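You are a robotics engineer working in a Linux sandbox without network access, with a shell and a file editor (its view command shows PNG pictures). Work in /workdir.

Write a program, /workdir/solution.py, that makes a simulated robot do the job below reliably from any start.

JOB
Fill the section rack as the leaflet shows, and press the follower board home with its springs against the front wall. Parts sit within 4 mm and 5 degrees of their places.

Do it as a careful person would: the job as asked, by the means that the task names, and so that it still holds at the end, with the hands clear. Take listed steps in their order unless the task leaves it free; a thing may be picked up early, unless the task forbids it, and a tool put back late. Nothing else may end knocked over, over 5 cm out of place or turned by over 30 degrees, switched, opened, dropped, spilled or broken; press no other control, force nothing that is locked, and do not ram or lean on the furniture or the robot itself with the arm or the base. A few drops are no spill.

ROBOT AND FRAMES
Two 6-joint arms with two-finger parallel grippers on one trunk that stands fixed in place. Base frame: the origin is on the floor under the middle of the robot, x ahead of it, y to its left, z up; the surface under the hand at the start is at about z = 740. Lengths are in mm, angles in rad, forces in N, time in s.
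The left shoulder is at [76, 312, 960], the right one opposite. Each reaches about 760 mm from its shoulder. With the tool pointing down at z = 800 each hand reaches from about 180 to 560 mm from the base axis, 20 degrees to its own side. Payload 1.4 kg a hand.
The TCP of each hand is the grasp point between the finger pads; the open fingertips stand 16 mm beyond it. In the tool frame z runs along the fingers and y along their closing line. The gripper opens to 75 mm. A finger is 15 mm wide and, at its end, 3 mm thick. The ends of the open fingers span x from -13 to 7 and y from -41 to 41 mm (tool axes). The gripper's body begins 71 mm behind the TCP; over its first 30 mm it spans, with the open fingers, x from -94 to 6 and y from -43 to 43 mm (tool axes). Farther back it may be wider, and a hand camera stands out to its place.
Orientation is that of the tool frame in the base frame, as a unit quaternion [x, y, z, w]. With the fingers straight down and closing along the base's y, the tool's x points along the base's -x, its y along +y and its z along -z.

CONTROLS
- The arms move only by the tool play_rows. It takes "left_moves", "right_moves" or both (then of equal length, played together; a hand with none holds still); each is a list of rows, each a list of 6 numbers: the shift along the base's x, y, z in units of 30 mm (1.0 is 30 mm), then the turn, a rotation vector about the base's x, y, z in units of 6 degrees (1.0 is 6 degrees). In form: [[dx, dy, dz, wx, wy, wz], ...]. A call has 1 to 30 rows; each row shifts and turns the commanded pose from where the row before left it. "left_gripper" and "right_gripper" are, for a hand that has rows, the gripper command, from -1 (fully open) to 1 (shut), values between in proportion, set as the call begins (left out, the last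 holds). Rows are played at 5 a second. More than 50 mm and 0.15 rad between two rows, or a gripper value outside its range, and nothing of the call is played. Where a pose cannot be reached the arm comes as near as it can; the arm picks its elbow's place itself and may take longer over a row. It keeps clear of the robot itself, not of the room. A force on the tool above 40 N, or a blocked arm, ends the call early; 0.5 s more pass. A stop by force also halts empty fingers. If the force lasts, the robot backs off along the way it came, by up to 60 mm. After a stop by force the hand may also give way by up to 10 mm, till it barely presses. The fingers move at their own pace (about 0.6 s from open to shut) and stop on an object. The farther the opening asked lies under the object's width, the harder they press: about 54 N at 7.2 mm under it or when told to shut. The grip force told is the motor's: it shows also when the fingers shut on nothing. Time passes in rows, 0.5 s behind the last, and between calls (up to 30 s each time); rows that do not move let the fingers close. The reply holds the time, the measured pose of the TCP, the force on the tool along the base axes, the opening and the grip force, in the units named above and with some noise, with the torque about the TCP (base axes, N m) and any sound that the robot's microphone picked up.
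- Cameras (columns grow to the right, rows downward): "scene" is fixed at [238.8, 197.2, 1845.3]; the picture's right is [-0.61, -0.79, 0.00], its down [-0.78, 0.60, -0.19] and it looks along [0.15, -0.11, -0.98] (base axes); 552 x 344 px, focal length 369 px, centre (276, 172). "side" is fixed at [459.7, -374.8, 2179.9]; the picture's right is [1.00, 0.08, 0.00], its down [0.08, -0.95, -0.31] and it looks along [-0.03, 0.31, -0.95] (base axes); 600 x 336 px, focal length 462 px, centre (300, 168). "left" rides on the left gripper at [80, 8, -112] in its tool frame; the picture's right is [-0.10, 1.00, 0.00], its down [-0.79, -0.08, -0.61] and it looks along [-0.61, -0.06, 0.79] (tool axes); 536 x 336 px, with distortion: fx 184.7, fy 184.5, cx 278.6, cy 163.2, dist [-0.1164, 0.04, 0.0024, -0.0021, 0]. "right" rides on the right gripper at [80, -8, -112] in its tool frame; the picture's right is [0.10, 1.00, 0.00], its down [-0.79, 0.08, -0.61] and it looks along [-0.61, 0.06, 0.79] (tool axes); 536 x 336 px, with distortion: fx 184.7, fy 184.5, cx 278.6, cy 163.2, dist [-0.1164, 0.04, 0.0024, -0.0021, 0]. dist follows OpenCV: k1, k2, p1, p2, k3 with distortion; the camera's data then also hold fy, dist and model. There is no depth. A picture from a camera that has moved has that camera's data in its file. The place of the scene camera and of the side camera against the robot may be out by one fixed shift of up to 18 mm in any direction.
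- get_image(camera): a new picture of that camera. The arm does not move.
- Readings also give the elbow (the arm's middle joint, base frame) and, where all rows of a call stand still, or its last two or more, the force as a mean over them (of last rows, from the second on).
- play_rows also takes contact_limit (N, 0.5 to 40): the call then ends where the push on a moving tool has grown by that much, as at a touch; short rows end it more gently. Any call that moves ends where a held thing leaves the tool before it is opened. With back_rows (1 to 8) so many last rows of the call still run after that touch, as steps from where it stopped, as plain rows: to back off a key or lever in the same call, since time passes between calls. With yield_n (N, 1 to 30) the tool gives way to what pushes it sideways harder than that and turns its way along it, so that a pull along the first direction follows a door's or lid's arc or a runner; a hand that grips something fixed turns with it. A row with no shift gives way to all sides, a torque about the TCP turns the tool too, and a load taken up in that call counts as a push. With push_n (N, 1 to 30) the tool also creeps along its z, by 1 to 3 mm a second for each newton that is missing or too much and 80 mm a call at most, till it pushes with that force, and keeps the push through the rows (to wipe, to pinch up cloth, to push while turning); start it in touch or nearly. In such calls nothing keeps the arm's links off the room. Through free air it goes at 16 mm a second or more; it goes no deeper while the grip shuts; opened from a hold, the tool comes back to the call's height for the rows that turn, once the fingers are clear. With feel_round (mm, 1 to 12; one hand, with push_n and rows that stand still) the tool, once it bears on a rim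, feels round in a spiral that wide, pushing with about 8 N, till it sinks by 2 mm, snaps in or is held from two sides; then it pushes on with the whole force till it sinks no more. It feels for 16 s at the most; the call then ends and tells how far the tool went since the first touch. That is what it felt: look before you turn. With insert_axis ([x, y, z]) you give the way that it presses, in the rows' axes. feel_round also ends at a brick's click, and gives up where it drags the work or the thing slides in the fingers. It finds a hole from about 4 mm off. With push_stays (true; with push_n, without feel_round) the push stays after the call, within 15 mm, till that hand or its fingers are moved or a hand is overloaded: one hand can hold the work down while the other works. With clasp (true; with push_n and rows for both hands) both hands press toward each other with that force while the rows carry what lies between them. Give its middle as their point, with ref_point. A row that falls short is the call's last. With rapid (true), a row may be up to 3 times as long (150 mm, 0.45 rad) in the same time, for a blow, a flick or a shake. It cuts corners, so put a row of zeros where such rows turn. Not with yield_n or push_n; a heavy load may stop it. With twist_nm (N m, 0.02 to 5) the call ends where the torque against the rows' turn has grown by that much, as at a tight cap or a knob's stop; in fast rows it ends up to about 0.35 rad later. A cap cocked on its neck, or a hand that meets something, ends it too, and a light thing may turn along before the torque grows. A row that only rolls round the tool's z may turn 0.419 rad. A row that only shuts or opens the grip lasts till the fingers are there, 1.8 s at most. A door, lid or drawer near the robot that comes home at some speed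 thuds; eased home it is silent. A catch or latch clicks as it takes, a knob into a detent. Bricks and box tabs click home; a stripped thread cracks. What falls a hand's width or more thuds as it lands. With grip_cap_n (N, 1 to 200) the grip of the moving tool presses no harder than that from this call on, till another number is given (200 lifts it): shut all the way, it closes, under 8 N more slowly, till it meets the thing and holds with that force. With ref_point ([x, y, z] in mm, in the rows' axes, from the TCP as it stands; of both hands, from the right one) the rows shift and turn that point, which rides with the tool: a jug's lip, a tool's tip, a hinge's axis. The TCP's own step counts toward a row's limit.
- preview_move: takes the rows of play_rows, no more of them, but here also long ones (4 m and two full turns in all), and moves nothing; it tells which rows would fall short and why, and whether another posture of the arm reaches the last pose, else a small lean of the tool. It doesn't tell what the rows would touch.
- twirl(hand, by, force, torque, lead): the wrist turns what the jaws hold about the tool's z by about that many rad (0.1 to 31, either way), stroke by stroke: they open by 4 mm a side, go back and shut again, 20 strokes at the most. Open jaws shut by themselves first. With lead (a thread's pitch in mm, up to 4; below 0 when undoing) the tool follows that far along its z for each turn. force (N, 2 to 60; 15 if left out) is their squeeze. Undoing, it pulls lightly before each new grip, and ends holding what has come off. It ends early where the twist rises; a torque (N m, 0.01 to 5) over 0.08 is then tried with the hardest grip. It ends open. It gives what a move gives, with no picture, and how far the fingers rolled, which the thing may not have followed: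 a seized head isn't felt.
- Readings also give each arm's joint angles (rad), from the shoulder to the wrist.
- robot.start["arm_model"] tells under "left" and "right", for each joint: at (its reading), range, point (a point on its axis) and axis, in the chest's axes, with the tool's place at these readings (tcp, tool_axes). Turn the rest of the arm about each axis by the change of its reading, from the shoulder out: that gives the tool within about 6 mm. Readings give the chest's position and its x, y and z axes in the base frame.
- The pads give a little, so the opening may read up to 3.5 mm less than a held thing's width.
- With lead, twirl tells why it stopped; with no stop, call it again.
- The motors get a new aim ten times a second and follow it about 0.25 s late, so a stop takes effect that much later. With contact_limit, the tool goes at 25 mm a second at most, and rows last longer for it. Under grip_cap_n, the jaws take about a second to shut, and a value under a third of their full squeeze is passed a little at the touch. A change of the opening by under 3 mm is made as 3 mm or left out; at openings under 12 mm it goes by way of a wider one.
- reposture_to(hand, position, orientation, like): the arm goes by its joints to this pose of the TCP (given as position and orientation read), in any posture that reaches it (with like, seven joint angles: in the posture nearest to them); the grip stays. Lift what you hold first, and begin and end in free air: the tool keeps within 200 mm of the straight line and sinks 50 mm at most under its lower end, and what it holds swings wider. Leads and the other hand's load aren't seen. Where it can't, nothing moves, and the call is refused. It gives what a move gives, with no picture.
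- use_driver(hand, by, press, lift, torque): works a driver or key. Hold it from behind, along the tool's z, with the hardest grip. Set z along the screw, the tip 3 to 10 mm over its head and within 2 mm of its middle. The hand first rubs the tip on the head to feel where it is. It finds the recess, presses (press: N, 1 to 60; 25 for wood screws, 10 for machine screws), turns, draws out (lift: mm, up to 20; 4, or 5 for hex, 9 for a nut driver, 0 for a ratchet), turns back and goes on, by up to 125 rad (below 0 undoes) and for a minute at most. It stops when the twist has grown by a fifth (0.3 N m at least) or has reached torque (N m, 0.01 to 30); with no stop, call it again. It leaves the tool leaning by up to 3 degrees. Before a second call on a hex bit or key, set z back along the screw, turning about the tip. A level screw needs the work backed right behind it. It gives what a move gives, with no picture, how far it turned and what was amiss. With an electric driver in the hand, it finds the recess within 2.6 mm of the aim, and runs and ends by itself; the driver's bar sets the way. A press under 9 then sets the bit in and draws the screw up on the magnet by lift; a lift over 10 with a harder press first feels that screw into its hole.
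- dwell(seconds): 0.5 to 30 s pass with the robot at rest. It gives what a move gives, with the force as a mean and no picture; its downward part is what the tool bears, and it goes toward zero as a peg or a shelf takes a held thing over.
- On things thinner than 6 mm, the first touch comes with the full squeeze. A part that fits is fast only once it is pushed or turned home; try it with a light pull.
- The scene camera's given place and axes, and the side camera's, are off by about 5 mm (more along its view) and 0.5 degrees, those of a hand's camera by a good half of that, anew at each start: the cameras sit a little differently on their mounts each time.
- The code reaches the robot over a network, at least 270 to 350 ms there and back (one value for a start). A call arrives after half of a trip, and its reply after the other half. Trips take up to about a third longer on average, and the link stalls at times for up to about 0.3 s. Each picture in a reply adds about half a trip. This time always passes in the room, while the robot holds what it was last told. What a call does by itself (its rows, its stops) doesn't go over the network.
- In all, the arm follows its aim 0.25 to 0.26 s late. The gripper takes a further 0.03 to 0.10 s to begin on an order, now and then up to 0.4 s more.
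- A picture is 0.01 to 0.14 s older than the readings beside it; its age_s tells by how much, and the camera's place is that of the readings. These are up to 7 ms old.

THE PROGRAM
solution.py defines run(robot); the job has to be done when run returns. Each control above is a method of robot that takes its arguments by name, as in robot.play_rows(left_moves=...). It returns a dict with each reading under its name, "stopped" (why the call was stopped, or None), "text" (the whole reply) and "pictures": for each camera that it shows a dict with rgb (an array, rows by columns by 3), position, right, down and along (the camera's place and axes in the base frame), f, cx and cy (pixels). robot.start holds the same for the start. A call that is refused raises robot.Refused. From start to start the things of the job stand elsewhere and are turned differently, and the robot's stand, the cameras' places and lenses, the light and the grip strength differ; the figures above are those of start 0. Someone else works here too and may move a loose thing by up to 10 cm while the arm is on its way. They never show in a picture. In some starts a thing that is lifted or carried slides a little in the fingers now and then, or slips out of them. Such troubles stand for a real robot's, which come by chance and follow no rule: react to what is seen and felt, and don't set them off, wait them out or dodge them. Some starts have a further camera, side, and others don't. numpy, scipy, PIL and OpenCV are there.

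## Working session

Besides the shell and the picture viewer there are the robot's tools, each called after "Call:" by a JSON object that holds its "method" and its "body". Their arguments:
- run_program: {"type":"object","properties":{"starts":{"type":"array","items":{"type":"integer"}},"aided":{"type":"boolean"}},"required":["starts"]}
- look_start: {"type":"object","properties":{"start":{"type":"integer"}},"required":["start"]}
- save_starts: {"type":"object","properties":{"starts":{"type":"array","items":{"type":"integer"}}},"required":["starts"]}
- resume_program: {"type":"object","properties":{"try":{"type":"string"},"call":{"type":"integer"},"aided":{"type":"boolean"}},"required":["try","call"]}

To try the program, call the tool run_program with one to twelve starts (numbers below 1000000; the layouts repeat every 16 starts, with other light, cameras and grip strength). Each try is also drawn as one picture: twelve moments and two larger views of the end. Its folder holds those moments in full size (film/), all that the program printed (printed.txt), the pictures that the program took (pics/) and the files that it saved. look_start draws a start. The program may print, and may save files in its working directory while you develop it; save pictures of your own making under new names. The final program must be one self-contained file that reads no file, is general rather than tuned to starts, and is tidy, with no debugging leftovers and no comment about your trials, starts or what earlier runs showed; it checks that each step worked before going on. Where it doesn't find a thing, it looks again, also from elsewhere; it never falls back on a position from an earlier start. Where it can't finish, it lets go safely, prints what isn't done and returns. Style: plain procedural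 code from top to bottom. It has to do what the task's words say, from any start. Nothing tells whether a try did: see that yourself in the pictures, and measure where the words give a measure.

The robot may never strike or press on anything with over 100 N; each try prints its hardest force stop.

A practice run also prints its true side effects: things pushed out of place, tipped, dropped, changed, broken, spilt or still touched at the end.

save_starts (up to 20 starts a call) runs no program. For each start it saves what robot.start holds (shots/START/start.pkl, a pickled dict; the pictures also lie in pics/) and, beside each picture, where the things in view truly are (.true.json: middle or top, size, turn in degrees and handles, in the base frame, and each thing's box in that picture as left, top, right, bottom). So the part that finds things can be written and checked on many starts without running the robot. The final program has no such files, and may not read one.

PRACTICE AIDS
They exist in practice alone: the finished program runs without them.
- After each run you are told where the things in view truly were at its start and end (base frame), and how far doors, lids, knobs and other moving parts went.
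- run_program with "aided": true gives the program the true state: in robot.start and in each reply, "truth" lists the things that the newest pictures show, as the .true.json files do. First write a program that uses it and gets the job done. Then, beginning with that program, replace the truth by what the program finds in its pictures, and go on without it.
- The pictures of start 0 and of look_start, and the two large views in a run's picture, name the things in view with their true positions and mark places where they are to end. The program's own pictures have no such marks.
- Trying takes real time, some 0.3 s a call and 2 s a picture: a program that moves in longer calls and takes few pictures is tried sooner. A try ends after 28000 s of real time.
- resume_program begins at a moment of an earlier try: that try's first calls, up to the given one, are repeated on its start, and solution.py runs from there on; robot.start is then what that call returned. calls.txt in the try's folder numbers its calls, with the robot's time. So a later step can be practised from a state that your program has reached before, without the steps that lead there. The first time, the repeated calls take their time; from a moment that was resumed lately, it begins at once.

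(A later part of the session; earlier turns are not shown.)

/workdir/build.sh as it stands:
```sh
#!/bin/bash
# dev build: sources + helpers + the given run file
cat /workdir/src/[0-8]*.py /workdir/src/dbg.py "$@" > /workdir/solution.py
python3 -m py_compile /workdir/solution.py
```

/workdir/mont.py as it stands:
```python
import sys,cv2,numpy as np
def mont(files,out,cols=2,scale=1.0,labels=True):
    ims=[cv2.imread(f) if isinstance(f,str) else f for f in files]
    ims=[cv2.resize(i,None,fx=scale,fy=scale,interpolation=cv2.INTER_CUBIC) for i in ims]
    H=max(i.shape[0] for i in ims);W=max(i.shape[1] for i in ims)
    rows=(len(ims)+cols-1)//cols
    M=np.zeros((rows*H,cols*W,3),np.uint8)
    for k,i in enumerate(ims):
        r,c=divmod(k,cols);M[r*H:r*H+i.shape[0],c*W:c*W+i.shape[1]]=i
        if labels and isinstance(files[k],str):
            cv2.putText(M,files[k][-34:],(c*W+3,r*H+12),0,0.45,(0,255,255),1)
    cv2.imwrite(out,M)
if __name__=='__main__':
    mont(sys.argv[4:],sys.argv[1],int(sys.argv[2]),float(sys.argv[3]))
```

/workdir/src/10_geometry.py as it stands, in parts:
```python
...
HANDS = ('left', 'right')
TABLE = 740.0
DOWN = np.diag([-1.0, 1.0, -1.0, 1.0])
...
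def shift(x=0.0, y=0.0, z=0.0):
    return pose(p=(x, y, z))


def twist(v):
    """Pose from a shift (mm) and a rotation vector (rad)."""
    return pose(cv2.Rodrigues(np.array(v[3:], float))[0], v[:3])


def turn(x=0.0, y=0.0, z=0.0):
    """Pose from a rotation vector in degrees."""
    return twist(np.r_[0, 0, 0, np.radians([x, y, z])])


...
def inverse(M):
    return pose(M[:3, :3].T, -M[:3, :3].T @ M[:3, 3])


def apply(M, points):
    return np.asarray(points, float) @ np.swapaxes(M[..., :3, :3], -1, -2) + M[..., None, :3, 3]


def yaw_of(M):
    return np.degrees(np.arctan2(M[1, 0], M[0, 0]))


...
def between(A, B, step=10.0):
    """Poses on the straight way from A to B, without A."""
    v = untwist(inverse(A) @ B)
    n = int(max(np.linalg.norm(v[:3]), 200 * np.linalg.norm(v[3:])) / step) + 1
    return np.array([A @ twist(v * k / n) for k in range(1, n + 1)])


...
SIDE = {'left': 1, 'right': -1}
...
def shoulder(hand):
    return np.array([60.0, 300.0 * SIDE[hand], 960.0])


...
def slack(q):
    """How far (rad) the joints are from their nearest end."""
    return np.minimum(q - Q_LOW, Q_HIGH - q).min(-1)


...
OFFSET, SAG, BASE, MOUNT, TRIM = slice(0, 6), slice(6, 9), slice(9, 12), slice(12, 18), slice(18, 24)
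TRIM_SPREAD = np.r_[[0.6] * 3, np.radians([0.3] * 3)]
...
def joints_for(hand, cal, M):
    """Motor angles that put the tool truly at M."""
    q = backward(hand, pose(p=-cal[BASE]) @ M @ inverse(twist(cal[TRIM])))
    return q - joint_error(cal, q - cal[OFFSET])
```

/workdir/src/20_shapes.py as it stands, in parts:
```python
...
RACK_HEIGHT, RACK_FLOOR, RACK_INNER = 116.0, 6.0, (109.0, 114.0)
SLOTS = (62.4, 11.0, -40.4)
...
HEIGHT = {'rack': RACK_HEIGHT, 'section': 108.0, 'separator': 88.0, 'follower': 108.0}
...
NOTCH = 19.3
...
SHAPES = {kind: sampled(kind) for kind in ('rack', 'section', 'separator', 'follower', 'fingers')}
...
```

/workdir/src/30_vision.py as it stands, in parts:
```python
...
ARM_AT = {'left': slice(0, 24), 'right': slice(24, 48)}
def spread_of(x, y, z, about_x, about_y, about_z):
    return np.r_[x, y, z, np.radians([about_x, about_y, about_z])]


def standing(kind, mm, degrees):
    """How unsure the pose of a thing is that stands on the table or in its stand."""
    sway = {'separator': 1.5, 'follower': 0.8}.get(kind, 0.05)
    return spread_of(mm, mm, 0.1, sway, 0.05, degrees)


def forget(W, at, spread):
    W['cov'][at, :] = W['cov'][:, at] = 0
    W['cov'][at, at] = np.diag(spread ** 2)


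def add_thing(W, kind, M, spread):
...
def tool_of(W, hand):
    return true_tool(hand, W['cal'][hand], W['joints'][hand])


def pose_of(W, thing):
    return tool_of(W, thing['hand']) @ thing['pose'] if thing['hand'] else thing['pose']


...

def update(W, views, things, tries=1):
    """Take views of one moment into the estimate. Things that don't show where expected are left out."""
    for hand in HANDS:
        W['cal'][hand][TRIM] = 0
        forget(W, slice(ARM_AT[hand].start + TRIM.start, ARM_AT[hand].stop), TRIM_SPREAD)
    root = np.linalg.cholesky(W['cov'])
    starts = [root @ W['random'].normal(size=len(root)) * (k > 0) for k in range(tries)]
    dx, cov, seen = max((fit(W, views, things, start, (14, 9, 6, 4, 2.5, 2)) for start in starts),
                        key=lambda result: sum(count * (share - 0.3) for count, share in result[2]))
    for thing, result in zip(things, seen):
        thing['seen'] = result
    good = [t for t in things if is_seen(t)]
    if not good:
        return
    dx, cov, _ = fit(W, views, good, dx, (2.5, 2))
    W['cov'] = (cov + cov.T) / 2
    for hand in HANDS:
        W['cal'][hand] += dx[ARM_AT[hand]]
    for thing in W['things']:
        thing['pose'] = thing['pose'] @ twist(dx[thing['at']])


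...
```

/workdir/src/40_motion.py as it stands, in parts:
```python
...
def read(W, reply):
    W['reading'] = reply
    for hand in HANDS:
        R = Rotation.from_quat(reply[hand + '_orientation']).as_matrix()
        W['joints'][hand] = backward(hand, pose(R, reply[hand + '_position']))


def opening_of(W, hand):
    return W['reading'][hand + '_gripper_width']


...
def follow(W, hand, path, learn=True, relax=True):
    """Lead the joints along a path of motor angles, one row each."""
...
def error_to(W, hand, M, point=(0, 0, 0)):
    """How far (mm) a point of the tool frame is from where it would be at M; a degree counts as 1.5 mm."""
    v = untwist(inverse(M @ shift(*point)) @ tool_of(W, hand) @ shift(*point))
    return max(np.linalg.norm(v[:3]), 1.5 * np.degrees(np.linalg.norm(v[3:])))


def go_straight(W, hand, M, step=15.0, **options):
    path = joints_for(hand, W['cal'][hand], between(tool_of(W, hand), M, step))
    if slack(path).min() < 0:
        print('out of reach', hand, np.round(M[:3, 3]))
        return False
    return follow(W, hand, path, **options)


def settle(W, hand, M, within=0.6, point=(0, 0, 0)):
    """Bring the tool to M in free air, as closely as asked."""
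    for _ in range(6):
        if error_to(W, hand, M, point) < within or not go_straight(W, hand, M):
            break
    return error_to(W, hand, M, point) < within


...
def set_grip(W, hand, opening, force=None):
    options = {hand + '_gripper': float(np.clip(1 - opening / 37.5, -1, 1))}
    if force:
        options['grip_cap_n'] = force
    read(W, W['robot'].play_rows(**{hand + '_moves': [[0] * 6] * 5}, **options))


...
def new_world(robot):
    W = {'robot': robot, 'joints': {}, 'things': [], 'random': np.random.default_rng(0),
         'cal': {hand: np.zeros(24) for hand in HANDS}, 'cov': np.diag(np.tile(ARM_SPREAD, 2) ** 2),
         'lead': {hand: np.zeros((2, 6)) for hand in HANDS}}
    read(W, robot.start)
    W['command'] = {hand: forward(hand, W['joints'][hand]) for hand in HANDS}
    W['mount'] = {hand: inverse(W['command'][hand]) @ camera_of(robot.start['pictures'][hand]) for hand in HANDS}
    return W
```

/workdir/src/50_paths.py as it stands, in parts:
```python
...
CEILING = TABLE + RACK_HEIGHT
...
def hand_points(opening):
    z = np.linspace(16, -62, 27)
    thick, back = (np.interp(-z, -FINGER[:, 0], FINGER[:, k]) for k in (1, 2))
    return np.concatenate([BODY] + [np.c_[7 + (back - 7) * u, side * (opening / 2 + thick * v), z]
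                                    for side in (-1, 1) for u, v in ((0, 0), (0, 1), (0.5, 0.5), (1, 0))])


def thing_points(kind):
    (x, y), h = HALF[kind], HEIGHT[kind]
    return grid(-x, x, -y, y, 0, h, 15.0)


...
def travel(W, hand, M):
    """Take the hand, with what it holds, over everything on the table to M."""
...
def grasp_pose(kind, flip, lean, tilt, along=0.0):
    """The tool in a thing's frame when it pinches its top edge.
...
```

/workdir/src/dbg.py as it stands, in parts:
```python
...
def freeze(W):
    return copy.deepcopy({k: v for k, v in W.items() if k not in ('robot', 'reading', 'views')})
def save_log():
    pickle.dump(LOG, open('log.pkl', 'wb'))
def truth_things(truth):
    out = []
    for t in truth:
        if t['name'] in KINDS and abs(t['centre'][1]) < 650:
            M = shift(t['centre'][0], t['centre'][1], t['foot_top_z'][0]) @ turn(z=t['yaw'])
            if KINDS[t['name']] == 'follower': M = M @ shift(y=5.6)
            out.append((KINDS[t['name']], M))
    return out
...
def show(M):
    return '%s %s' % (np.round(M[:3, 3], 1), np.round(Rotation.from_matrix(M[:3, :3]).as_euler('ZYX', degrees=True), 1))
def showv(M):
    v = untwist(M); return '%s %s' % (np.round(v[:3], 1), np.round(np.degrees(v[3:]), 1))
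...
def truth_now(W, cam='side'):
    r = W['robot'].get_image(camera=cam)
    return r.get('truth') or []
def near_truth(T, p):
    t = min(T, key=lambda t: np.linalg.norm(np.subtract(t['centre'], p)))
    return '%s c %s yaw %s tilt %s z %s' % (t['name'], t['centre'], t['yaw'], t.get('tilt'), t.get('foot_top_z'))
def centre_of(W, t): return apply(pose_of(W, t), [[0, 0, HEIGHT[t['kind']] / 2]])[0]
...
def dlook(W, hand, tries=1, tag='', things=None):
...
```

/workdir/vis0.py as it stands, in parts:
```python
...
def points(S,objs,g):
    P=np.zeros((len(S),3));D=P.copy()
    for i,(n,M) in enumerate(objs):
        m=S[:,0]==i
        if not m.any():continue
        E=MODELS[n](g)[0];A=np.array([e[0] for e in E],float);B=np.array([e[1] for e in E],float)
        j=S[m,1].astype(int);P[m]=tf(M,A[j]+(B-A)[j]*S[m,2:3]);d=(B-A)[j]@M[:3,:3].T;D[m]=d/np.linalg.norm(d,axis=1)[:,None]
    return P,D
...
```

```bash
cd /workdir && python3 - <<'E'
import re
s=open('src/30_vision.py').read()
old=s[s.index("    for hand in HANDS:\n        W['cal'][hand][TRIM] = 0"):s.index("    root = np.linalg.cholesky")]
s=s.replace(old,"    age_trims(W)\n")
s=s.replace("def update(W, views","""def age_trims(W):
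    \"\"\"The small remainder of an arm's calibration holds only near the posture where it was seen.\"\"\"
    for hand in HANDS:
        keep = np.exp(-0.03 - np.linalg.norm(W['joints'][hand] - W['trimmed_at'][hand]) / 0.4)
        at = slice(ARM_AT[hand].start + TRIM.start, ARM_AT[hand].stop)
        W['trimmed_at'][hand] = W['joints'][hand]
        W['cal'][hand][TRIM] *= keep
        W['cov'][at, :] *= keep
        W['cov'][:, at] *= keep
        W['cov'][at, at] += np.diag((1 - keep ** 2) * TRIM_SPREAD ** 2)


def update(W, views""")
open('src/30_vision.py','w').write(s)
s=open('src/40_motion.py').read()
s=s.replace("    W['command'] = {hand","    W['trimmed_at'] = dict(W['joints'])\n    W['command'] = {hand")
open('src/40_motion.py','w').write(s)
E
cat > src/60_plan.py <<'E'


# ---------------------------------------------------------------- choosing grasps

GRIP_WIDTH = {'section': 2 * NOTCH, 'separator': 2.0, 'follower': 10.0}
SEAT = {'section': RACK_FLOOR, 'separator': 16.0, 'follower': RACK_FLOOR}
ROWS = (SLOTS[0] + 25.7, SLOTS[1] + 25.7, SLOTS[2] + 25.7, SLOTS[2] - 25.4)
COLUMNS = (-54.3, 54.3)


def clearance(points, solids):
    """Least distance of points (..., n, 3) from the solids (kind, pose) and the table; below 0 inside."""
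    least = points[..., 2].min(-1) - TABLE
    for kind, M in solids:
        local = apply(inverse(M), points)
        for low, high in SHAPES[kind]['boxes']:
            out = np.abs(local - (low + high) / 2) - (high - low) / 2
            least = np.minimum(least, (np.linalg.norm(np.maximum(out, 0), axis=-1) + np.minimum(out.max(-1), 0)).min(-1))
    return least


def solids_but(W, thing):
    return [(t['kind'], t['pose']) for t in W['things'] if t is not thing and not t['hand']]


def grasps_of(kind):
    """Grasps on a thing's top edge, with what each costs."""
    tilts, alongs = ((0, -7, 7, -14, 14), (0, -15, 15)) if kind == 'section' else ((0,), (0, -25, 25, -50, 50))
    grasps, costs = [], []
    for flip in (0, 1):
        for lean in range(-30, 31, 10):
            for tilt in tilts:
                for along in alongs:
                    grasps.append(grasp_pose(kind, flip, lean, tilt, along))
                    costs.append((lean / 20) ** 2 + (tilt / 9) ** 2 + (along / alongs[-1]) ** 2)
    return np.array(grasps), np.array(costs)


GRASPS = {kind: grasps_of(kind) for kind in GRIP_WIDTH}


def room(W, hand, *tools):
    """Least joint slack (degrees) over several sets of tool poses."""
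    return np.degrees(np.min([slack(joints_for(hand, W['cal'][hand], M)) for M in tools], axis=0))


def hover_over(goal):
    return shift(z=CEILING + 8 - goal[2, 3]) @ goal


def best_way(W, thing, goals):
    """The best (cost, hand, grasp, goal) to bring a thing to one of the goals, or None."""
    kind, ways = thing['kind'], []
    grasps, costs = GRASPS[kind]
    for hand in HANDS:
        at = thing['pose'] @ grasps
        picking = room(W, hand, at, at @ shift(z=-40), shift(z=20) @ at)
        for goal in goals:
            spare = np.minimum(picking, room(W, hand, goal @ grasps, hover_over(goal) @ grasps))
            ways += [(costs[k] + 0.6 * max(0, 9 - spare[k]), hand, grasps[k], goal) for k in np.flatnonzero(spare > 2.5)]
    solids = solids_but(W, thing)
    for way in sorted(ways, key=lambda way: way[0])[:150]:
        _, hand, grasp, goal = way
        if (clearance(apply(thing['pose'] @ grasp, hand_points(GRIP_WIDTH[kind] + 16)), solids) > 2
                and clearance(apply(goal @ grasp, hand_points(GRIP_WIDTH[kind])), solids) > 0):
            return way
    return None
E
cat > ex/e2.py <<'E'

def take_hold(W, hand, t):
    t['pose'] = inverse(tool_of(W, hand)) @ t['pose']; t['hand'] = hand
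    top = shift(z=HEIGHT[t['kind']])
    P = t['pose'] @ top
    P[1, 3] = 0
    if t['kind'] != 'section':
        y = P[:3, 1]; want = np.array([0, np.sign(y[1]), 0])
        P[:3, :3] = twist(np.r_[0, 0, 0, np.cross(y, want)])[:3, :3] @ P[:3, :3]
    t['pose'] = P @ inverse(top)
    forget(W, t['at'], spread_of(1, 0.7, 1, 2 if t['kind'] == 'section' else 0.7, 1, 0.7))
    A = np.eye(len(W['cov'])); a = t['at'].start; h = HEIGHT[t['kind']]
    A[a, a + 4] = -h; A[a + 1, a + 3] = h
    W['cov'] = A @ W['cov'] @ A.T
def let_go(W, hand, t, z):
    t['pose'] = pose_of(W, t); t['hand'] = None
    M = t['pose']; t['pose'] = shift(M[0, 3], M[1, 3], z) @ turn(z=yaw_of(M))
    forget(W, t['at'], spread_of(1.5, 1, 4, 1, 1, 0.5))
def aim(W, hand, eye, target):
    d = np.subtract(target, eye); yaw = np.degrees(np.arctan2(d[1], d[0])); off = np.degrees(np.arctan2(np.hypot(d[0], d[1]), -d[2]))
    M = turn(z=yaw) @ turn(y=-(off - 15)) @ DOWN
    return shift(*(eye - apply(M, [W['mount'][hand][:3, 3]])[0])) @ M
def rel(W, t, goal): return showv(inverse(goal) @ pose_of(W, t))
def run(robot):
    W = new_world(robot)
    for k, M in truth_things(robot.start['truth']): add_thing(W, k, M, standing(k, 0.5, 0.5))
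    rack = W['things'][0]
    try:
        for h in HANDS:
            s = SIDE[h]
            for i, (p, yaw, lean) in enumerate([((330, 330, 960), 0, 15), ((380, 150, 950), -30, 15), ((380, 230, 940), -90, 0), ((300, 400, 950), 0, 0)]):
                out = s * np.degrees(np.arctan2(p[1] - 300, p[0] - 60))
                M = shift(p[0], s * p[1], p[2]) @ turn(z=out) @ turn(y=-lean) @ turn(z=s * yaw - out) @ DOWN
                travel(W, h, M)
                dlook(W, h, 10 if i == 0 else 1)
        print(travel(W, 'right', aim(W, 'right', np.array([230, -270, 1020]), apply(rack['pose'], [[0, 0, 130]])[0])))
        for slot, t in zip(SLOTS, [t for t in W['things'] if t['kind'] == 'separator'][::-1]):
            local = [shift(0, slot, 16) @ turn(z=a) for a in (0, 180)]
            way = best_way(W, t, [rack['pose'] @ g for g in local])
            cost, h, G, goal = way; loc = inverse(rack['pose']) @ goal
            print('--- way', cost, h, show(G))
            set_grip(W, h, 24)
            travel(W, h, t['pose'] @ G @ shift(z=-40)); dlook(W, h)
            settle(W, h, t['pose'] @ G @ shift(z=-30), 1.5); dlook(W, h)
            settle(W, h, t['pose'] @ G, 1.2)
            set_grip(W, h, 0); take_hold(W, h, t); G0 = t['pose'].copy()
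            go_straight(W, h, shift(z=30) @ tool_of(W, h))
            dlook(W, h); print('  in hand', showv(inverse(G0) @ t['pose']), opening_of(W, h))
            travel(W, h, shift(z=4) @ hover_over(goal) @ inverse(t['pose']))
            for k in range(4):
                dlook(W, h); goal = rack['pose'] @ loc; print('  rel own', rel(W, t, goal))
                dlook(W, 'right'); goal = rack['pose'] @ loc; print('  rel', rel(W, t, goal), 'in hand', showv(inverse(G0) @ t['pose']))
                M = hover_over(goal) @ inverse(t['pose'])
                if error_to(W, h, M, t['pose'][:3, 3]) < 1: break
                settle(W, h, M, 0.7, t['pose'][:3, 3]); print('  settled', rel(W, t, goal))
            for z in (90, 75, 50, 25, 8, 0, -8):
                go_straight(W, h, shift(z=z) @ goal @ inverse(t['pose']), learn=False, step=8)
                print('  z', z, rel(W, t, goal), W['reading'][h + '_wrist_force'])
                if z in (90, 50): dlook(W, 'right'); print('  rel', rel(W, t, goal), 'in hand', showv(inverse(G0) @ t['pose']))
                if (inverse(goal) @ pose_of(W, t))[2, 3] > z + 6 and z > 10: print('BLOCKED'); return
            set_grip(W, h, 16); let_go(W, h, t, 756)
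            go_straight(W, h, tool_of(W, h) @ shift(z=-50))
            dlook(W, h); T = truth_now(W)
            print('  down', near_truth(T, centre_of(W, t)), rel(W, t, goal), near_truth(T, centre_of(W, rack)))
    finally:
        save_log()
E
./build.sh ex/e2.py
```

```text
(no output)
```

Call:
{"method": "run_program", "body": {"starts": [5], "aided": true}}

```text
start 5: the program ran to its end; ended at 103 s after 49 calls; force stops 0; side effects: sr sep2 is still touched; picture: runs/008_start5/film.png
truly, at the start (base frame, mm): section rack middle [360.0, 40.0, 798.0], turned -90.0 degrees; separator middle [375.0, 439.0, 792.0], turned 0.0 degrees; separator middle [375.0, 406.0, 792.0], turned 0.0 degrees; separator middle [375.0, 371.0, 792.0], turned 0.0 degrees; comb section middle [463.0, 286.0, 794.0], turned -93.0 degrees; comb section middle [491.0, -180.0, 794.0], turned 84.0 degrees; comb section middle [379.0, 270.0, 794.0], turned -76.0 degrees; comb section middle [394.0, -193.0, 794.0], turned -81.0 degrees; comb section middle [292.0, 239.0, 794.0], turned -96.0 degrees; comb section middle [305.0, -166.0, 794.0], turned -90.0 degrees; comb section middle [195.0, 262.0, 794.0], turned -81.0 degrees; comb section middle [231.0, -137.0, 796.0], turned -39.0 degrees; sprung follower board middle [375.0, -304.0, 802.0], turned 180.0 degrees; leaflet middle [641.0, 161.0, 873.0], turned -98.0 degrees
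truly, at the end (base frame, mm): section rack middle [360.0, 40.0, 798.0], turned -90.0 degrees; separator middle [375.0, 439.0, 792.0], turned 0.0 degrees; separator middle [375.0, 406.0, 792.0], turned 0.0 degrees; separator middle [422.0, 42.0, 899.0], turned -90.0 degrees; comb section middle [463.0, 286.0, 794.0], turned -93.0 degrees; comb section middle [491.0, -180.0, 794.0], turned 84.0 degrees; comb section middle [379.0, 270.0, 794.0], turned -76.0 degrees; comb section middle [394.0, -193.0, 794.0], turned -81.0 degrees; comb section middle [292.0, 239.0, 794.0], turned -96.0 degrees; comb section middle [305.0, -166.0, 794.0], turned -90.0 degrees; comb section middle [195.0, 262.0, 794.0], turned -81.0 degrees; comb section middle [231.0, -137.0, 796.0], turned -39.0 degrees; sprung follower board middle [375.0, -304.0, 802.0], turned 180.0 degrees; leaflet middle [641.0, 161.0, 873.0], turned -98.0 degrees
- 78 - 79 - - - -
look 10  l dq [ 0.4  0.5 -0.3  5.1 -0.  -0.1] sag [ 0.1  0.1 -0.4] base [20.4  1.3 -5.5] mount [ 3.7  3.4 -1.7] [-0.2  0.1 -0.4] trim [-0.6  0.9 -0.3] [ 0.2  0.  -0.1] 78 63 56 63 59 - 70 - 76 - - - -
look 11  l dq [ 0.4  0.6 -0.3  5.  -0.  -0.1] sag [ 0.1  0.1 -0.4] base [20.3  1.2 -5.2] mount [ 3.7  3.4 -1.7] [-0.2  0.1 -0.4] trim [-0.3  1.1 -0.2] [ 0.2  0.1 -0.1] 77 68 59 91 60 - 75 - 74 - - - -
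  in hand [-0.  -0.   0.1] [ 0.1  0.  -0. ] 1.0
look 12  l dq [ 0.5  0.6 -0.3  5.   0.2  0.1] sag [ 0.4  0.1 -0.4] base [20.1  1.3 -5.4] mount [ 3.9  3.7 -1.7] [-0.1  0.1 -0.5] trim [ 0.  -0.2  0.2] [-0.5  0.7 -0. ] 80 - - 70 - 74 - - - 82 - 68 -
  rel own [  0.8  -1.9 111.9] [ 0.6  0.6 -0.2]
look 13  r dq [ 0.6  0.6 -0.1 -1.5  0.1 -2.6] sag [-0.  -0.2 -0.1] base [-4.3 -0.6  1. ] mount [-1.1 -2.2 -1.1] [0.1 0.1 0.2] trim [-0.4  0.4  0.1] [ 0.3  0.6 -0.2] 61 67 36 41 79 73 62 - 58 - 58 - -
  rel [  0.8  -2.  111.9] [ 0.6  0.6 -0.2] in hand [-0.1  0.1  0.1] [ 0.1  0.1 -0. ]
  settled [ -0.1  -0.6 108.1] [-0.1  0.1  0.1]
look 14  l dq [ 0.6  0.5 -0.3  4.9  0.2  0.2] sag [ 0.4  0.1 -0.4] base [20.   1.5 -5.4] mount [ 3.9  3.7 -1.7] [-0.1  0.1 -0.5] trim [-0.2 -0.4  0.2] [-0.5  0.7  0. ] 77 - - 67 - 68 - - - 83 - 74 -
  rel own [  0.3  -1.  108.3] [-0.   0.1  0. ]
look 15  r dq [ 0.6  0.6 -0.1 -1.5  0.1 -2.7] sag [ 0.  -0.3 -0.1] base [-4.4 -0.5  1. ] mount [-1.1 -2.2 -1.1] [0.1 0.1 0.3] trim [-0.5  0.5  0.1] [ 0.3  0.6 -0.2] 62 65 34 46 66 75 61 - 66 - 58 - -
  rel [  1.8  -1.  107. ] [ 0.  -0.3  0.1] in hand [ 1.2  0.  -0.9] [ 0.2 -0.3  0.1]
  settled [  0.1  -0.2 107.2] [-0.1  0.1 -0. ]
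look 16  l dq [ 0.6  0.5 -0.3  4.9  0.2  0.2] sag [ 0.4  0.1 -0.4] base [20.   1.6 -5.7] mount [ 4.   3.9 -1.9] [-0.1  0.  -0.5] trim [-0.2 -0.4  0.2] [-0.5  0.7  0. ] 76 - - 70 - 77 - - - 82 - 81 -
  rel own [  0.1  -0.1 107.3] [ 0.   0.1 -0. ]
look 17  r dq [ 0.6  0.6 -0.2 -1.5  0.1 -2.7] sag [ 0.  -0.3 -0.1] base [-4.5 -0.5  0.8] mount [-1.  -2.2 -1.2] [0.1 0.1 0.3] trim [-0.4  0.6  0.1] [ 0.3  0.6 -0.2] 64 62 33 47 66 74 65 - 69 - 54 - -
  rel [  0.1  -0.1 107.5] [0.  0.1 0. ] in hand [ 1.2  0.1 -0.8] [ 0.2 -0.3  0.1]
  z 90 [-0.1 -0.5 97.8] [ 0.3 -0.4 -0. ] [-1.8, 0.7, 1.1]
look 18  r dq [ 0.6  0.6 -0.2 -1.4  0.2 -2.7] sag [ 0.  -0.3 -0.1] base [-4.5 -0.4  0.7] mount [-1.  -2.2 -1.3] [0.1 0.1 0.3] trim [-0.5  0.7  0.1] [ 0.3  0.6 -0.2] 64 61 30 50 69 75 61 - 76 - 56 - -
  rel [-0.  -0.3 98.1] [ 0.2 -0.2  0. ] in hand [ 1.1  0.1 -0.6] [ 0.2 -0.1  0.1]
BLOCKED
```

```bash
cd /workdir; cut -c1-250 runs/008_start5/printed.txt | sed 's/ sag.*trim/ trim/' | head -95
```

```text
look 1  l dq [ 0.   0.8  0.6  3.6 -0.1 -0.3] trim [-0. -0.  0.] [0.  0.1 0. ] 81 85 52 57 68 76 76 - 74 - - - -
look 2  l dq [ 0.2  0.5  0.8  3.9  0.2 -0.3] trim [0.2 0.  0. ] [-0.3  0.1  0. ] 83 - - 82 81 - 83 80 - 89 - 40 68
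look 3  l dq [ 0.3  0.6  1.1  3.6  0.2 -0.2] trim [-1.1 -1.3  0.3] [-0.1  0.1 -0. ] 81 - - - 80 - 88 - 87 - 78 - -
look 4  l dq [ 0.5  0.6  1.   3.6  0.1 -0. ] trim [-0.6  0.  -0.1] [ 0.2 -0.2 -0. ] 81 58 62 57 71 80 78 - 73 - 88 - -
look 5  r dq [ 0.1  0.   0.1 -1.1 -0.2 -3. ] trim [0. 0. 0.] [ 0. -0. -0.] 82 - - - - 62 - 69 - 69 - 35 87
look 6  r dq [ 0.5  0.3 -0.1 -1.2  0.1 -2.6] trim [ 0.   0.2 -0.1] [ 0.2  0.1 -0. ] 78 74 26 37 78 75 73 74 76 83 - - 80
look 7  r dq [ 0.5  0.5  0.1 -1.4  0.1 -2.7] trim [-0.9  1.1  0.3] [ 0.1  0.1 -0.1] 76 - - - - 70 - 79 - 61 - 26 89
look 8  r dq [ 0.7  0.4  0.  -1.4  0.  -2.5] trim [-0.6 -0.1  0.3] [-0.1 -0.2 -0.1] 84 - - - - 66 - 65 - 70 - 30 63
True
--- way 0.25 left [ 0.7  0.  82.6] [180.  10. 180.]
look 9  l dq [ 0.5  0.5 -0.2  5.1 -0.  -0. ] trim [-0.6  0.6 -0. ] [ 0.2  0.1 -0.1] 79 62 55 63 54 - 78 - 79 - - - -
look 10  l dq [ 0.4  0.5 -0.3  5.1 -0.  -0.1] trim [-0.6  0.9 -0.3] [ 0.2  0.  -0.1] 78 63 56 63 59 - 70 - 76 - - - -
look 11  l dq [ 0.4  0.6 -0.3  5.  -0.  -0.1] trim [-0.3  1.1 -0.2] [ 0.2  0.1 -0.1] 77 68 59 91 60 - 75 - 74 - - - -
  in hand [-0.  -0.   0.1] [ 0.1  0.  -0. ] 1.0
look 12  l dq [ 0.5  0.6 -0.3  5.   0.2  0.1] trim [ 0.  -0.2  0.2] [-0.5  0.7 -0. ] 80 - - 70 - 74 - - - 82 - 68 -
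  rel own [  0.8  -1.9 111.9] [ 0.6  0.6 -0.2]
look 13  r dq [ 0.6  0.6 -0.1 -1.5  0.1 -2.6] trim [-0.4  0.4  0.1] [ 0.3  0.6 -0.2] 61 67 36 41 79 73 62 - 58 - 58 - -
  rel [  0.8  -2.  111.9] [ 0.6  0.6 -0.2] in hand [-0.1  0.1  0.1] [ 0.1  0.1 -0. ]
  settled [ -0.1  -0.6 108.1] [-0.1  0.1  0.1]
look 14  l dq [ 0.6  0.5 -0.3  4.9  0.2  0.2] trim [-0.2 -0.4  0.2] [-0.5  0.7  0. ] 77 - - 67 - 68 - - - 83 - 74 -
  rel own [  0.3  -1.  108.3] [-0.   0.1  0. ]
look 15  r dq [ 0.6  0.6 -0.1 -1.5  0.1 -2.7] trim [-0.5  0.5  0.1] [ 0.3  0.6 -0.2] 62 65 34 46 66 75 61 - 66 - 58 - -
  rel [  1.8  -1.  107. ] [ 0.  -0.3  0.1] in hand [ 1.2  0.  -0.9] [ 0.2 -0.3  0.1]
  settled [  0.1  -0.2 107.2] [-0.1  0.1 -0. ]
look 16  l dq [ 0.6  0.5 -0.3  4.9  0.2  0.2] trim [-0.2 -0.4  0.2] [-0.5  0.7  0. ] 76 - - 70 - 77 - - - 82 - 81 -
  rel own [  0.1  -0.1 107.3] [ 0.   0.1 -0. ]
look 17  r dq [ 0.6  0.6 -0.2 -1.5  0.1 -2.7] trim [-0.4  0.6  0.1] [ 0.3  0.6 -0.2] 64 62 33 47 66 74 65 - 69 - 54 - -
  rel [  0.1  -0.1 107.5] [0.  0.1 0. ] in hand [ 1.2  0.1 -0.8] [ 0.2 -0.3  0.1]
  z 90 [-0.1 -0.5 97.8] [ 0.3 -0.4 -0. ] [-1.8, 0.7, 1.1]
look 18  r dq [ 0.6  0.6 -0.2 -1.4  0.2 -2.7] trim [-0.5  0.7  0.1] [ 0.3  0.6 -0.2] 64 61 30 50 69 75 61 - 76 - 56 - -
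  rel [-0.  -0.3 98.1] [ 0.2 -0.2  0. ] in hand [ 1.1  0.1 -0.6] [ 0.2 -0.1  0.1]
BLOCKED
```

```bash
cd /workdir && python3 mont.py v/a.png 2 0.85 runs/008_start5/ov_016.jpg runs/008_start5/ov_018.jpg runs/008_start5/ov_010.jpg runs/008_start5/ov_011.jpg; ls runs/008_start5/ runs/008_start5/film
```

```text
runs/008_start5/:
calls.txt
film
film.png
log.pkl
ov_001.jpg
ov_002.jpg
ov_003.jpg
ov_004.jpg
ov_005.jpg
ov_006.jpg
ov_007.jpg
ov_008.jpg
ov_009.jpg
ov_010.jpg
ov_011.jpg
ov_012.jpg
ov_013.jpg
ov_014.jpg
ov_015.jpg
ov_016.jpg
ov_017.jpg
ov_018.jpg
pics
printed.txt
solution.py

runs/008_start5/film:
00_0s.png
01_15s.png
02_20s.png
03_35s.png
04_41s.png
05_54s.png
06_59s.png
07_75s.png
08_80s.png
09_90s.png
10_97s.png
11_103s.png
```

View /workdir/v/a.png

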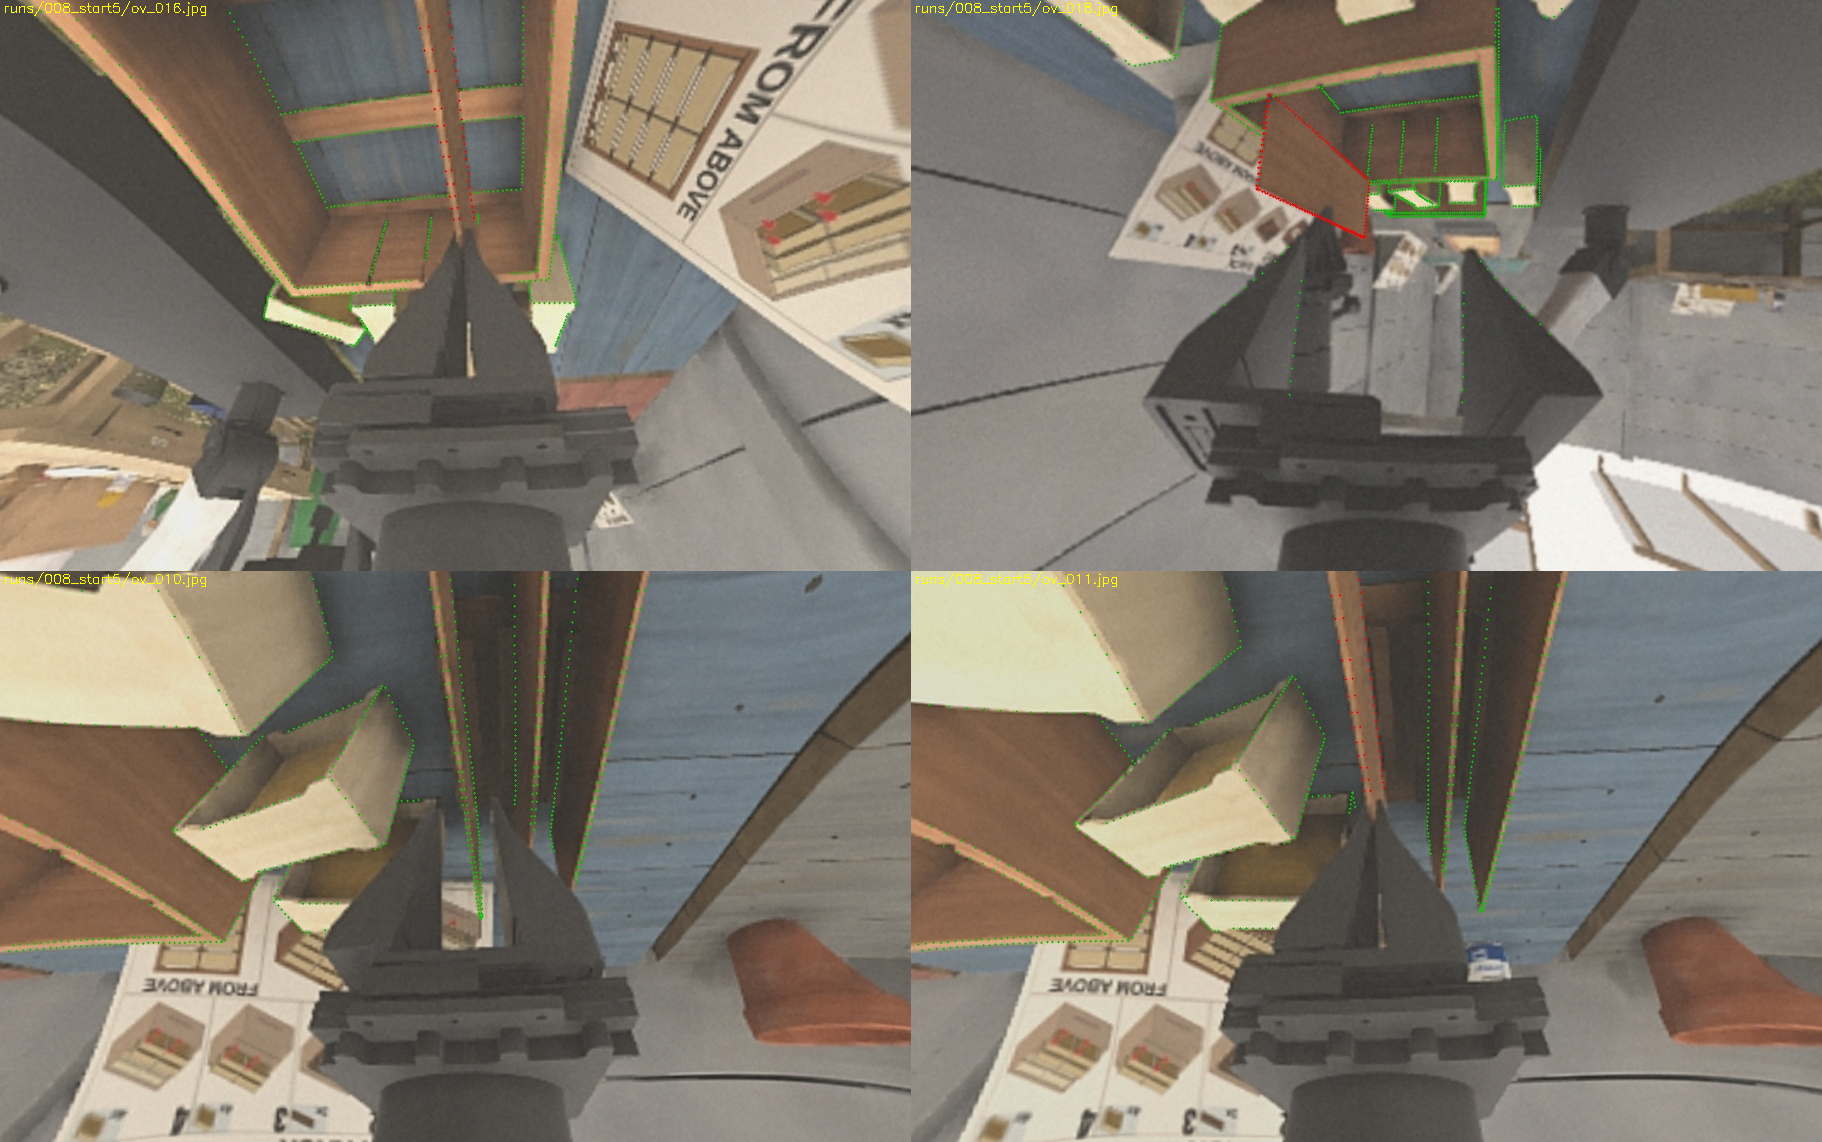

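View /workdir/runs/008_start5/film.png

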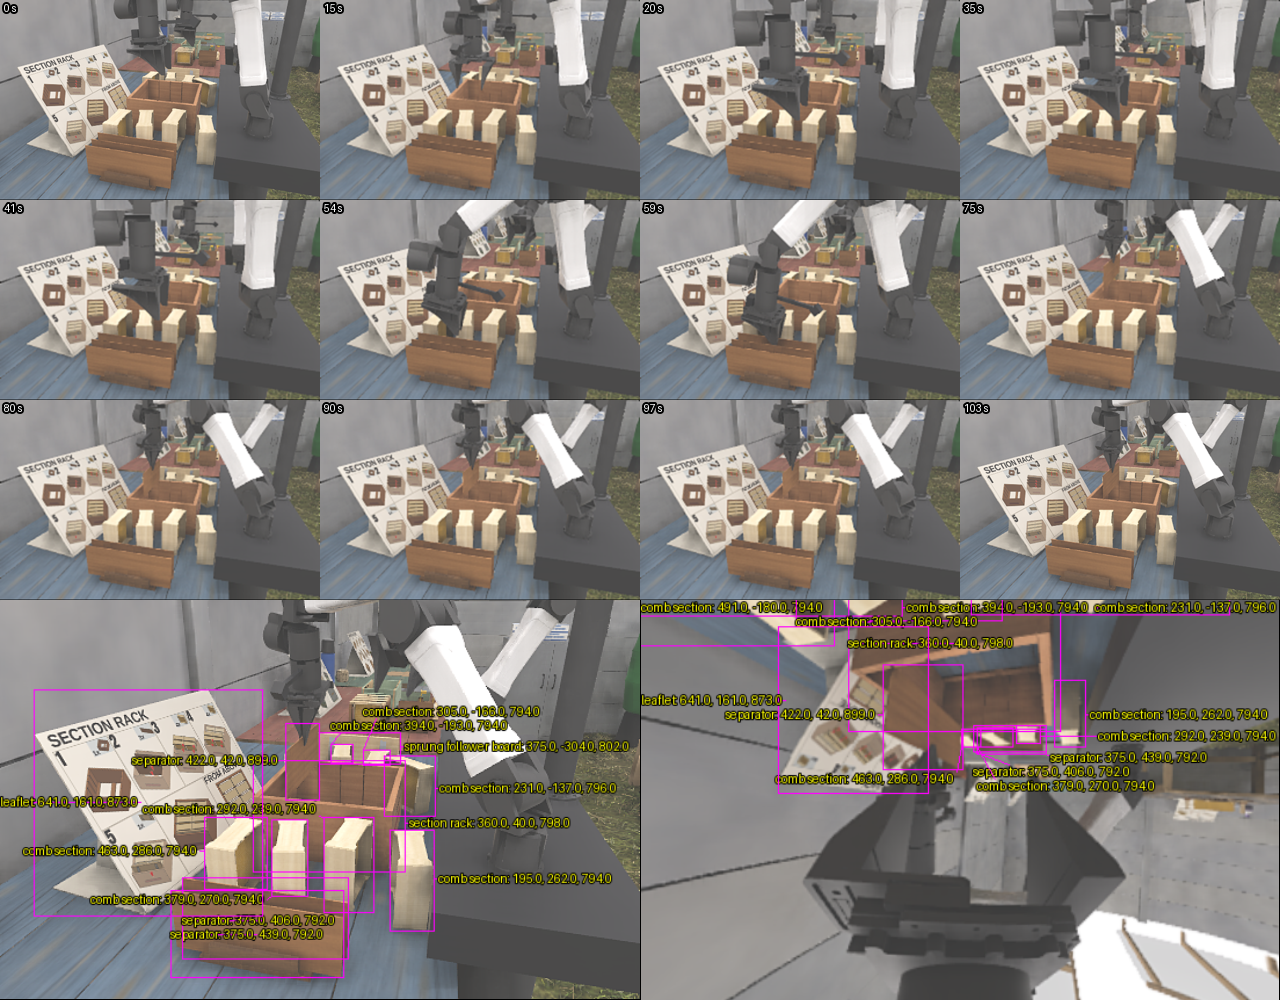

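```bash
cd /workdir && cat > ex/common.py <<'E'

def take_hold(W, hand, t):
    t['pose'] = inverse(tool_of(W, hand)) @ t['pose']; t['hand'] = hand
    top = shift(z=HEIGHT[t['kind']])
    P = t['pose'] @ top
    P[1, 3] = 0
    if t['kind'] != 'section':
        y = P[:3, 1]; want = np.array([0, np.sign(y[1]), 0])
        P[:3, :3] = twist(np.r_[0, 0, 0, np.cross(y, want)])[:3, :3] @ P[:3, :3]
    t['pose'] = P @ inverse(top)
    forget(W, t['at'], spread_of(1.5, 0.7, 1.5, 2 if t['kind'] == 'section' else 0.7, 1, 0.7))
    A = np.eye(len(W['cov'])); a = t['at'].start; h = HEIGHT[t['kind']]
    A[a, a + 4] = -h; A[a + 1, a + 3] = h
    W['cov'] = A @ W['cov'] @ A.T
def let_go(W, hand, t, M):
    t['hand'] = None; t['pose'] = M
    forget(W, t['at'], spread_of(1.5, 1, 2, 0.7, 0.5, 0.5))
def aim(W, hand, eye, target):
    d = np.subtract(target, eye); yaw = np.degrees(np.arctan2(d[1], d[0])); off = np.degrees(np.arctan2(np.hypot(d[0], d[1]), -d[2]))
    M = turn(z=yaw) @ turn(y=-(off - 20)) @ DOWN
    return shift(*(eye - apply(M, [W['mount'][hand][:3, 3]])[0])) @ M
def rel(W, t, goal): return showv(inverse(goal) @ pose_of(W, t))
def survey(W):
    for h in HANDS:
        s = SIDE[h]
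        for i, (p, yaw, lean) in enumerate([((330, 330, 960), 0, 15), ((380, 150, 950), -30, 15), ((380, 230, 940), -90, 0), ((300, 400, 950), 0, 0)]):
            out = s * np.degrees(np.arctan2(p[1] - 300, p[0] - 60))
            M = shift(p[0], s * p[1], p[2]) @ turn(z=out) @ turn(y=-lean) @ turn(z=s * yaw - out) @ DOWN
            travel(W, h, M)
            dlook(W, h, 10 if i == 0 else 1)
def other(h): return 'left' if h == 'right' else 'right'
def park(W, h):
    rack = W['things'][0]
    if W.get('parked') != h:
        set_grip(W, h, 75)
        print('park', travel(W, h, aim(W, h, np.array([200, 250 * SIDE[h], 1060]), apply(rack['pose'], [[0, 0, 130]])[0])))
    W['parked'] = h
def posed(kind, x, y, height, tip_x=0, tip_y=0):
    """pose in the rack's axes about a place, lowest point at a height above the table"""
    M = turn(x=tip_x) @ turn(y=tip_y)
    return shift(x, y, height - apply(M, thing_points(kind))[:, 2].min()) @ M
def lead_through(W, h, t, poses, step=5, **k):
    path, last = [], tool_of(W, h)
    for P in poses:
        M = P @ inverse(t['pose']); path += list(between(last, M, step)) + [M]; last = M
    q = joints_for(h, W['cal'][h], np.array(path))
    if slack(q).min() < 0: print('  SLACK', np.degrees(slack(q).min()))
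    return follow(W, h, q, learn=False, **k)
def pick(W, h, t, G):
    set_grip(W, h, GRIP_WIDTH[t['kind']] + 20)
    travel(W, h, t['pose'] @ G @ shift(z=-40)); dlook(W, h)
    settle(W, h, t['pose'] @ G @ shift(z=-25), 2)
    settle(W, h, t['pose'] @ G, 1.2); dlook(W, h)
    settle(W, h, t['pose'] @ G, 1.5)
    set_grip(W, h, 0); take_hold(W, h, t); G0 = t['pose'].copy()
    go_straight(W, h, shift(z=25) @ tool_of(W, h))
    dlook(W, h); print('  in hand', showv(inverse(G0) @ t['pose']), opening_of(W, h))
def save_state(W, name):
    pickle.dump(freeze(W), open(name + '.pkl', 'wb')); print('STATE', name, 't', W['reading']['t'])
def load_state(robot, f):
    W = pickle.load(open(f, 'rb')); W['robot'] = robot; read(W, robot.start); return W
E
cat > ex/e3.py <<'E'

def put(W, t, x, y, row=None):
    rack = W['things'][0]; kind = t['kind']
    way = best_way(W, t, [rack['pose'] @ shift(x, y, SEAT[kind]) @ turn(z=a) for a in (0, 180)])
    if not way: print('NO WAY'); return False
    cost, h, G, goal = way
    spin = turn(z=180 * round(yaw_of(inverse(rack['pose']) @ goal) / 180))
    print('--- way', kind, x, y, cost, h, show(G))
    park(W, other(h)); pick(W, h, t, G)
    if kind == 'separator':
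        s = np.sign((inverse(rack['pose']) @ shift(*shoulder(h)))[0, 3])
        steps = [(-1.5 * s, 0, 123, 0, 4 * s), (-1.5 * s, 0, 106, 0, 4 * s), (4 * s, 0, 106, 0, 4 * s), (4 * s, 0, 100, 0, 0), (0, 0, 85, 0, 0)]
    elif row < 3:
        s = np.sign(x)
        steps = [(-4 * s, -4, 123, 5, 5 * s), (-4 * s, -4, 108, 5, 5 * s), (4 * s, 4, 108, 5, 5 * s), (3 * s, 4, 99, 5, 0), (2 * s, -4, 99, 5, 0), (2 * s, -3, 92, 0, 0), (s, 0, 85, 0, 0)]
    else:
        s = np.sign(x)
        steps = [(-4 * s, -6, 123, 0, 5 * s), (-4 * s, -6, 108, 0, 5 * s), (4 * s, -6, 108, 0, 5 * s), (3 * s, -6, 97, 0, 0), (s, 1, 85, 0, 0)]
    at = lambda step: rack['pose'] @ shift(x, y) @ posed(kind, *step) @ spin
    travel(W, h, shift(z=4) @ at(steps[0]) @ inverse(t['pose']))
    for attempt in range(4):
        for k in range(3):
            dlook(W, h)
            if k == 0: dlook(W, other(h))
            print('  rel', rel(W, t, at(steps[0])))
            M = at(steps[0]) @ inverse(t['pose'])
            if error_to(W, h, M, t['pose'][:3, 3]) < 1.5: break
            settle(W, h, M, 1.0, t['pose'][:3, 3])
        for st in steps[1:]:
            lead_through(W, h, t, [at(st)], relax=False); print('   step', st, rel(W, t, at(st)), W['reading'][h + '_wrist_force'])
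        dlook(W, other(h)); print('  rel', rel(W, t, at(steps[-1])), near_truth(truth_now(W), centre_of(W, t)))
        if (inverse(at(steps[-1])) @ pose_of(W, t))[2, 3] < 6: break
        print('BLOCKED'); lead_through(W, h, t, [at((0, 0, 120)), at(steps[0])])
    else:
        return False
    for z in (55, SEAT[kind] + 8, SEAT[kind] - 5):
        lead_through(W, h, t, [at((0, 0, z))], step=10); print('   z', z, rel(W, t, at((0, 0, SEAT[kind]))), W['reading'][h + '_wrist_force'])
    go_straight(W, h, tool_of(W, h), learn=False)
    set_grip(W, h, GRIP_WIDTH[kind] + (5 if kind == 'section' else 12)); let_go(W, h, t, at((0, 0, SEAT[kind])))
    go_straight(W, h, tool_of(W, h) @ shift(z=-40))
    dlook(W, h); T = truth_now(W)
    print('  down', near_truth(T, centre_of(W, t)), rel(W, t, at((0, 0, SEAT[kind]))), near_truth(T, centre_of(W, rack)))
    t['placed'] = True
    return True
def run(robot):
    W = new_world(robot)
    for k, M in truth_things(robot.start['truth']): add_thing(W, k, M, standing(k, 1.5, 1))
    try:
        survey(W)
        for slot, t in zip(SLOTS, [t for t in W['things'] if t['kind'] == 'separator'][::-1]):
            if not put(W, t, 0, slot): return
        save_state(W, 'seps')
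        for row, y in enumerate(ROWS):
            for x in COLUMNS:
                side = np.sign(apply(W['things'][0]['pose'], [[x, 0, 0]])[0, 1] - W['things'][0]['pose'][1, 3])
                t = min((t for t in W['things'] if t['kind'] == 'section' and not t['placed'] and t['pose'][1, 3] * side > 0), key=lambda t: abs(t['pose'][0, 3] - 350))
                if not put(W, t, x, y, row): return
            save_state(W, 'row%d' % row)
    finally:
        save_log()
E
./build.sh ex/common.py ex/e3.py
```

```text
(no output)
```

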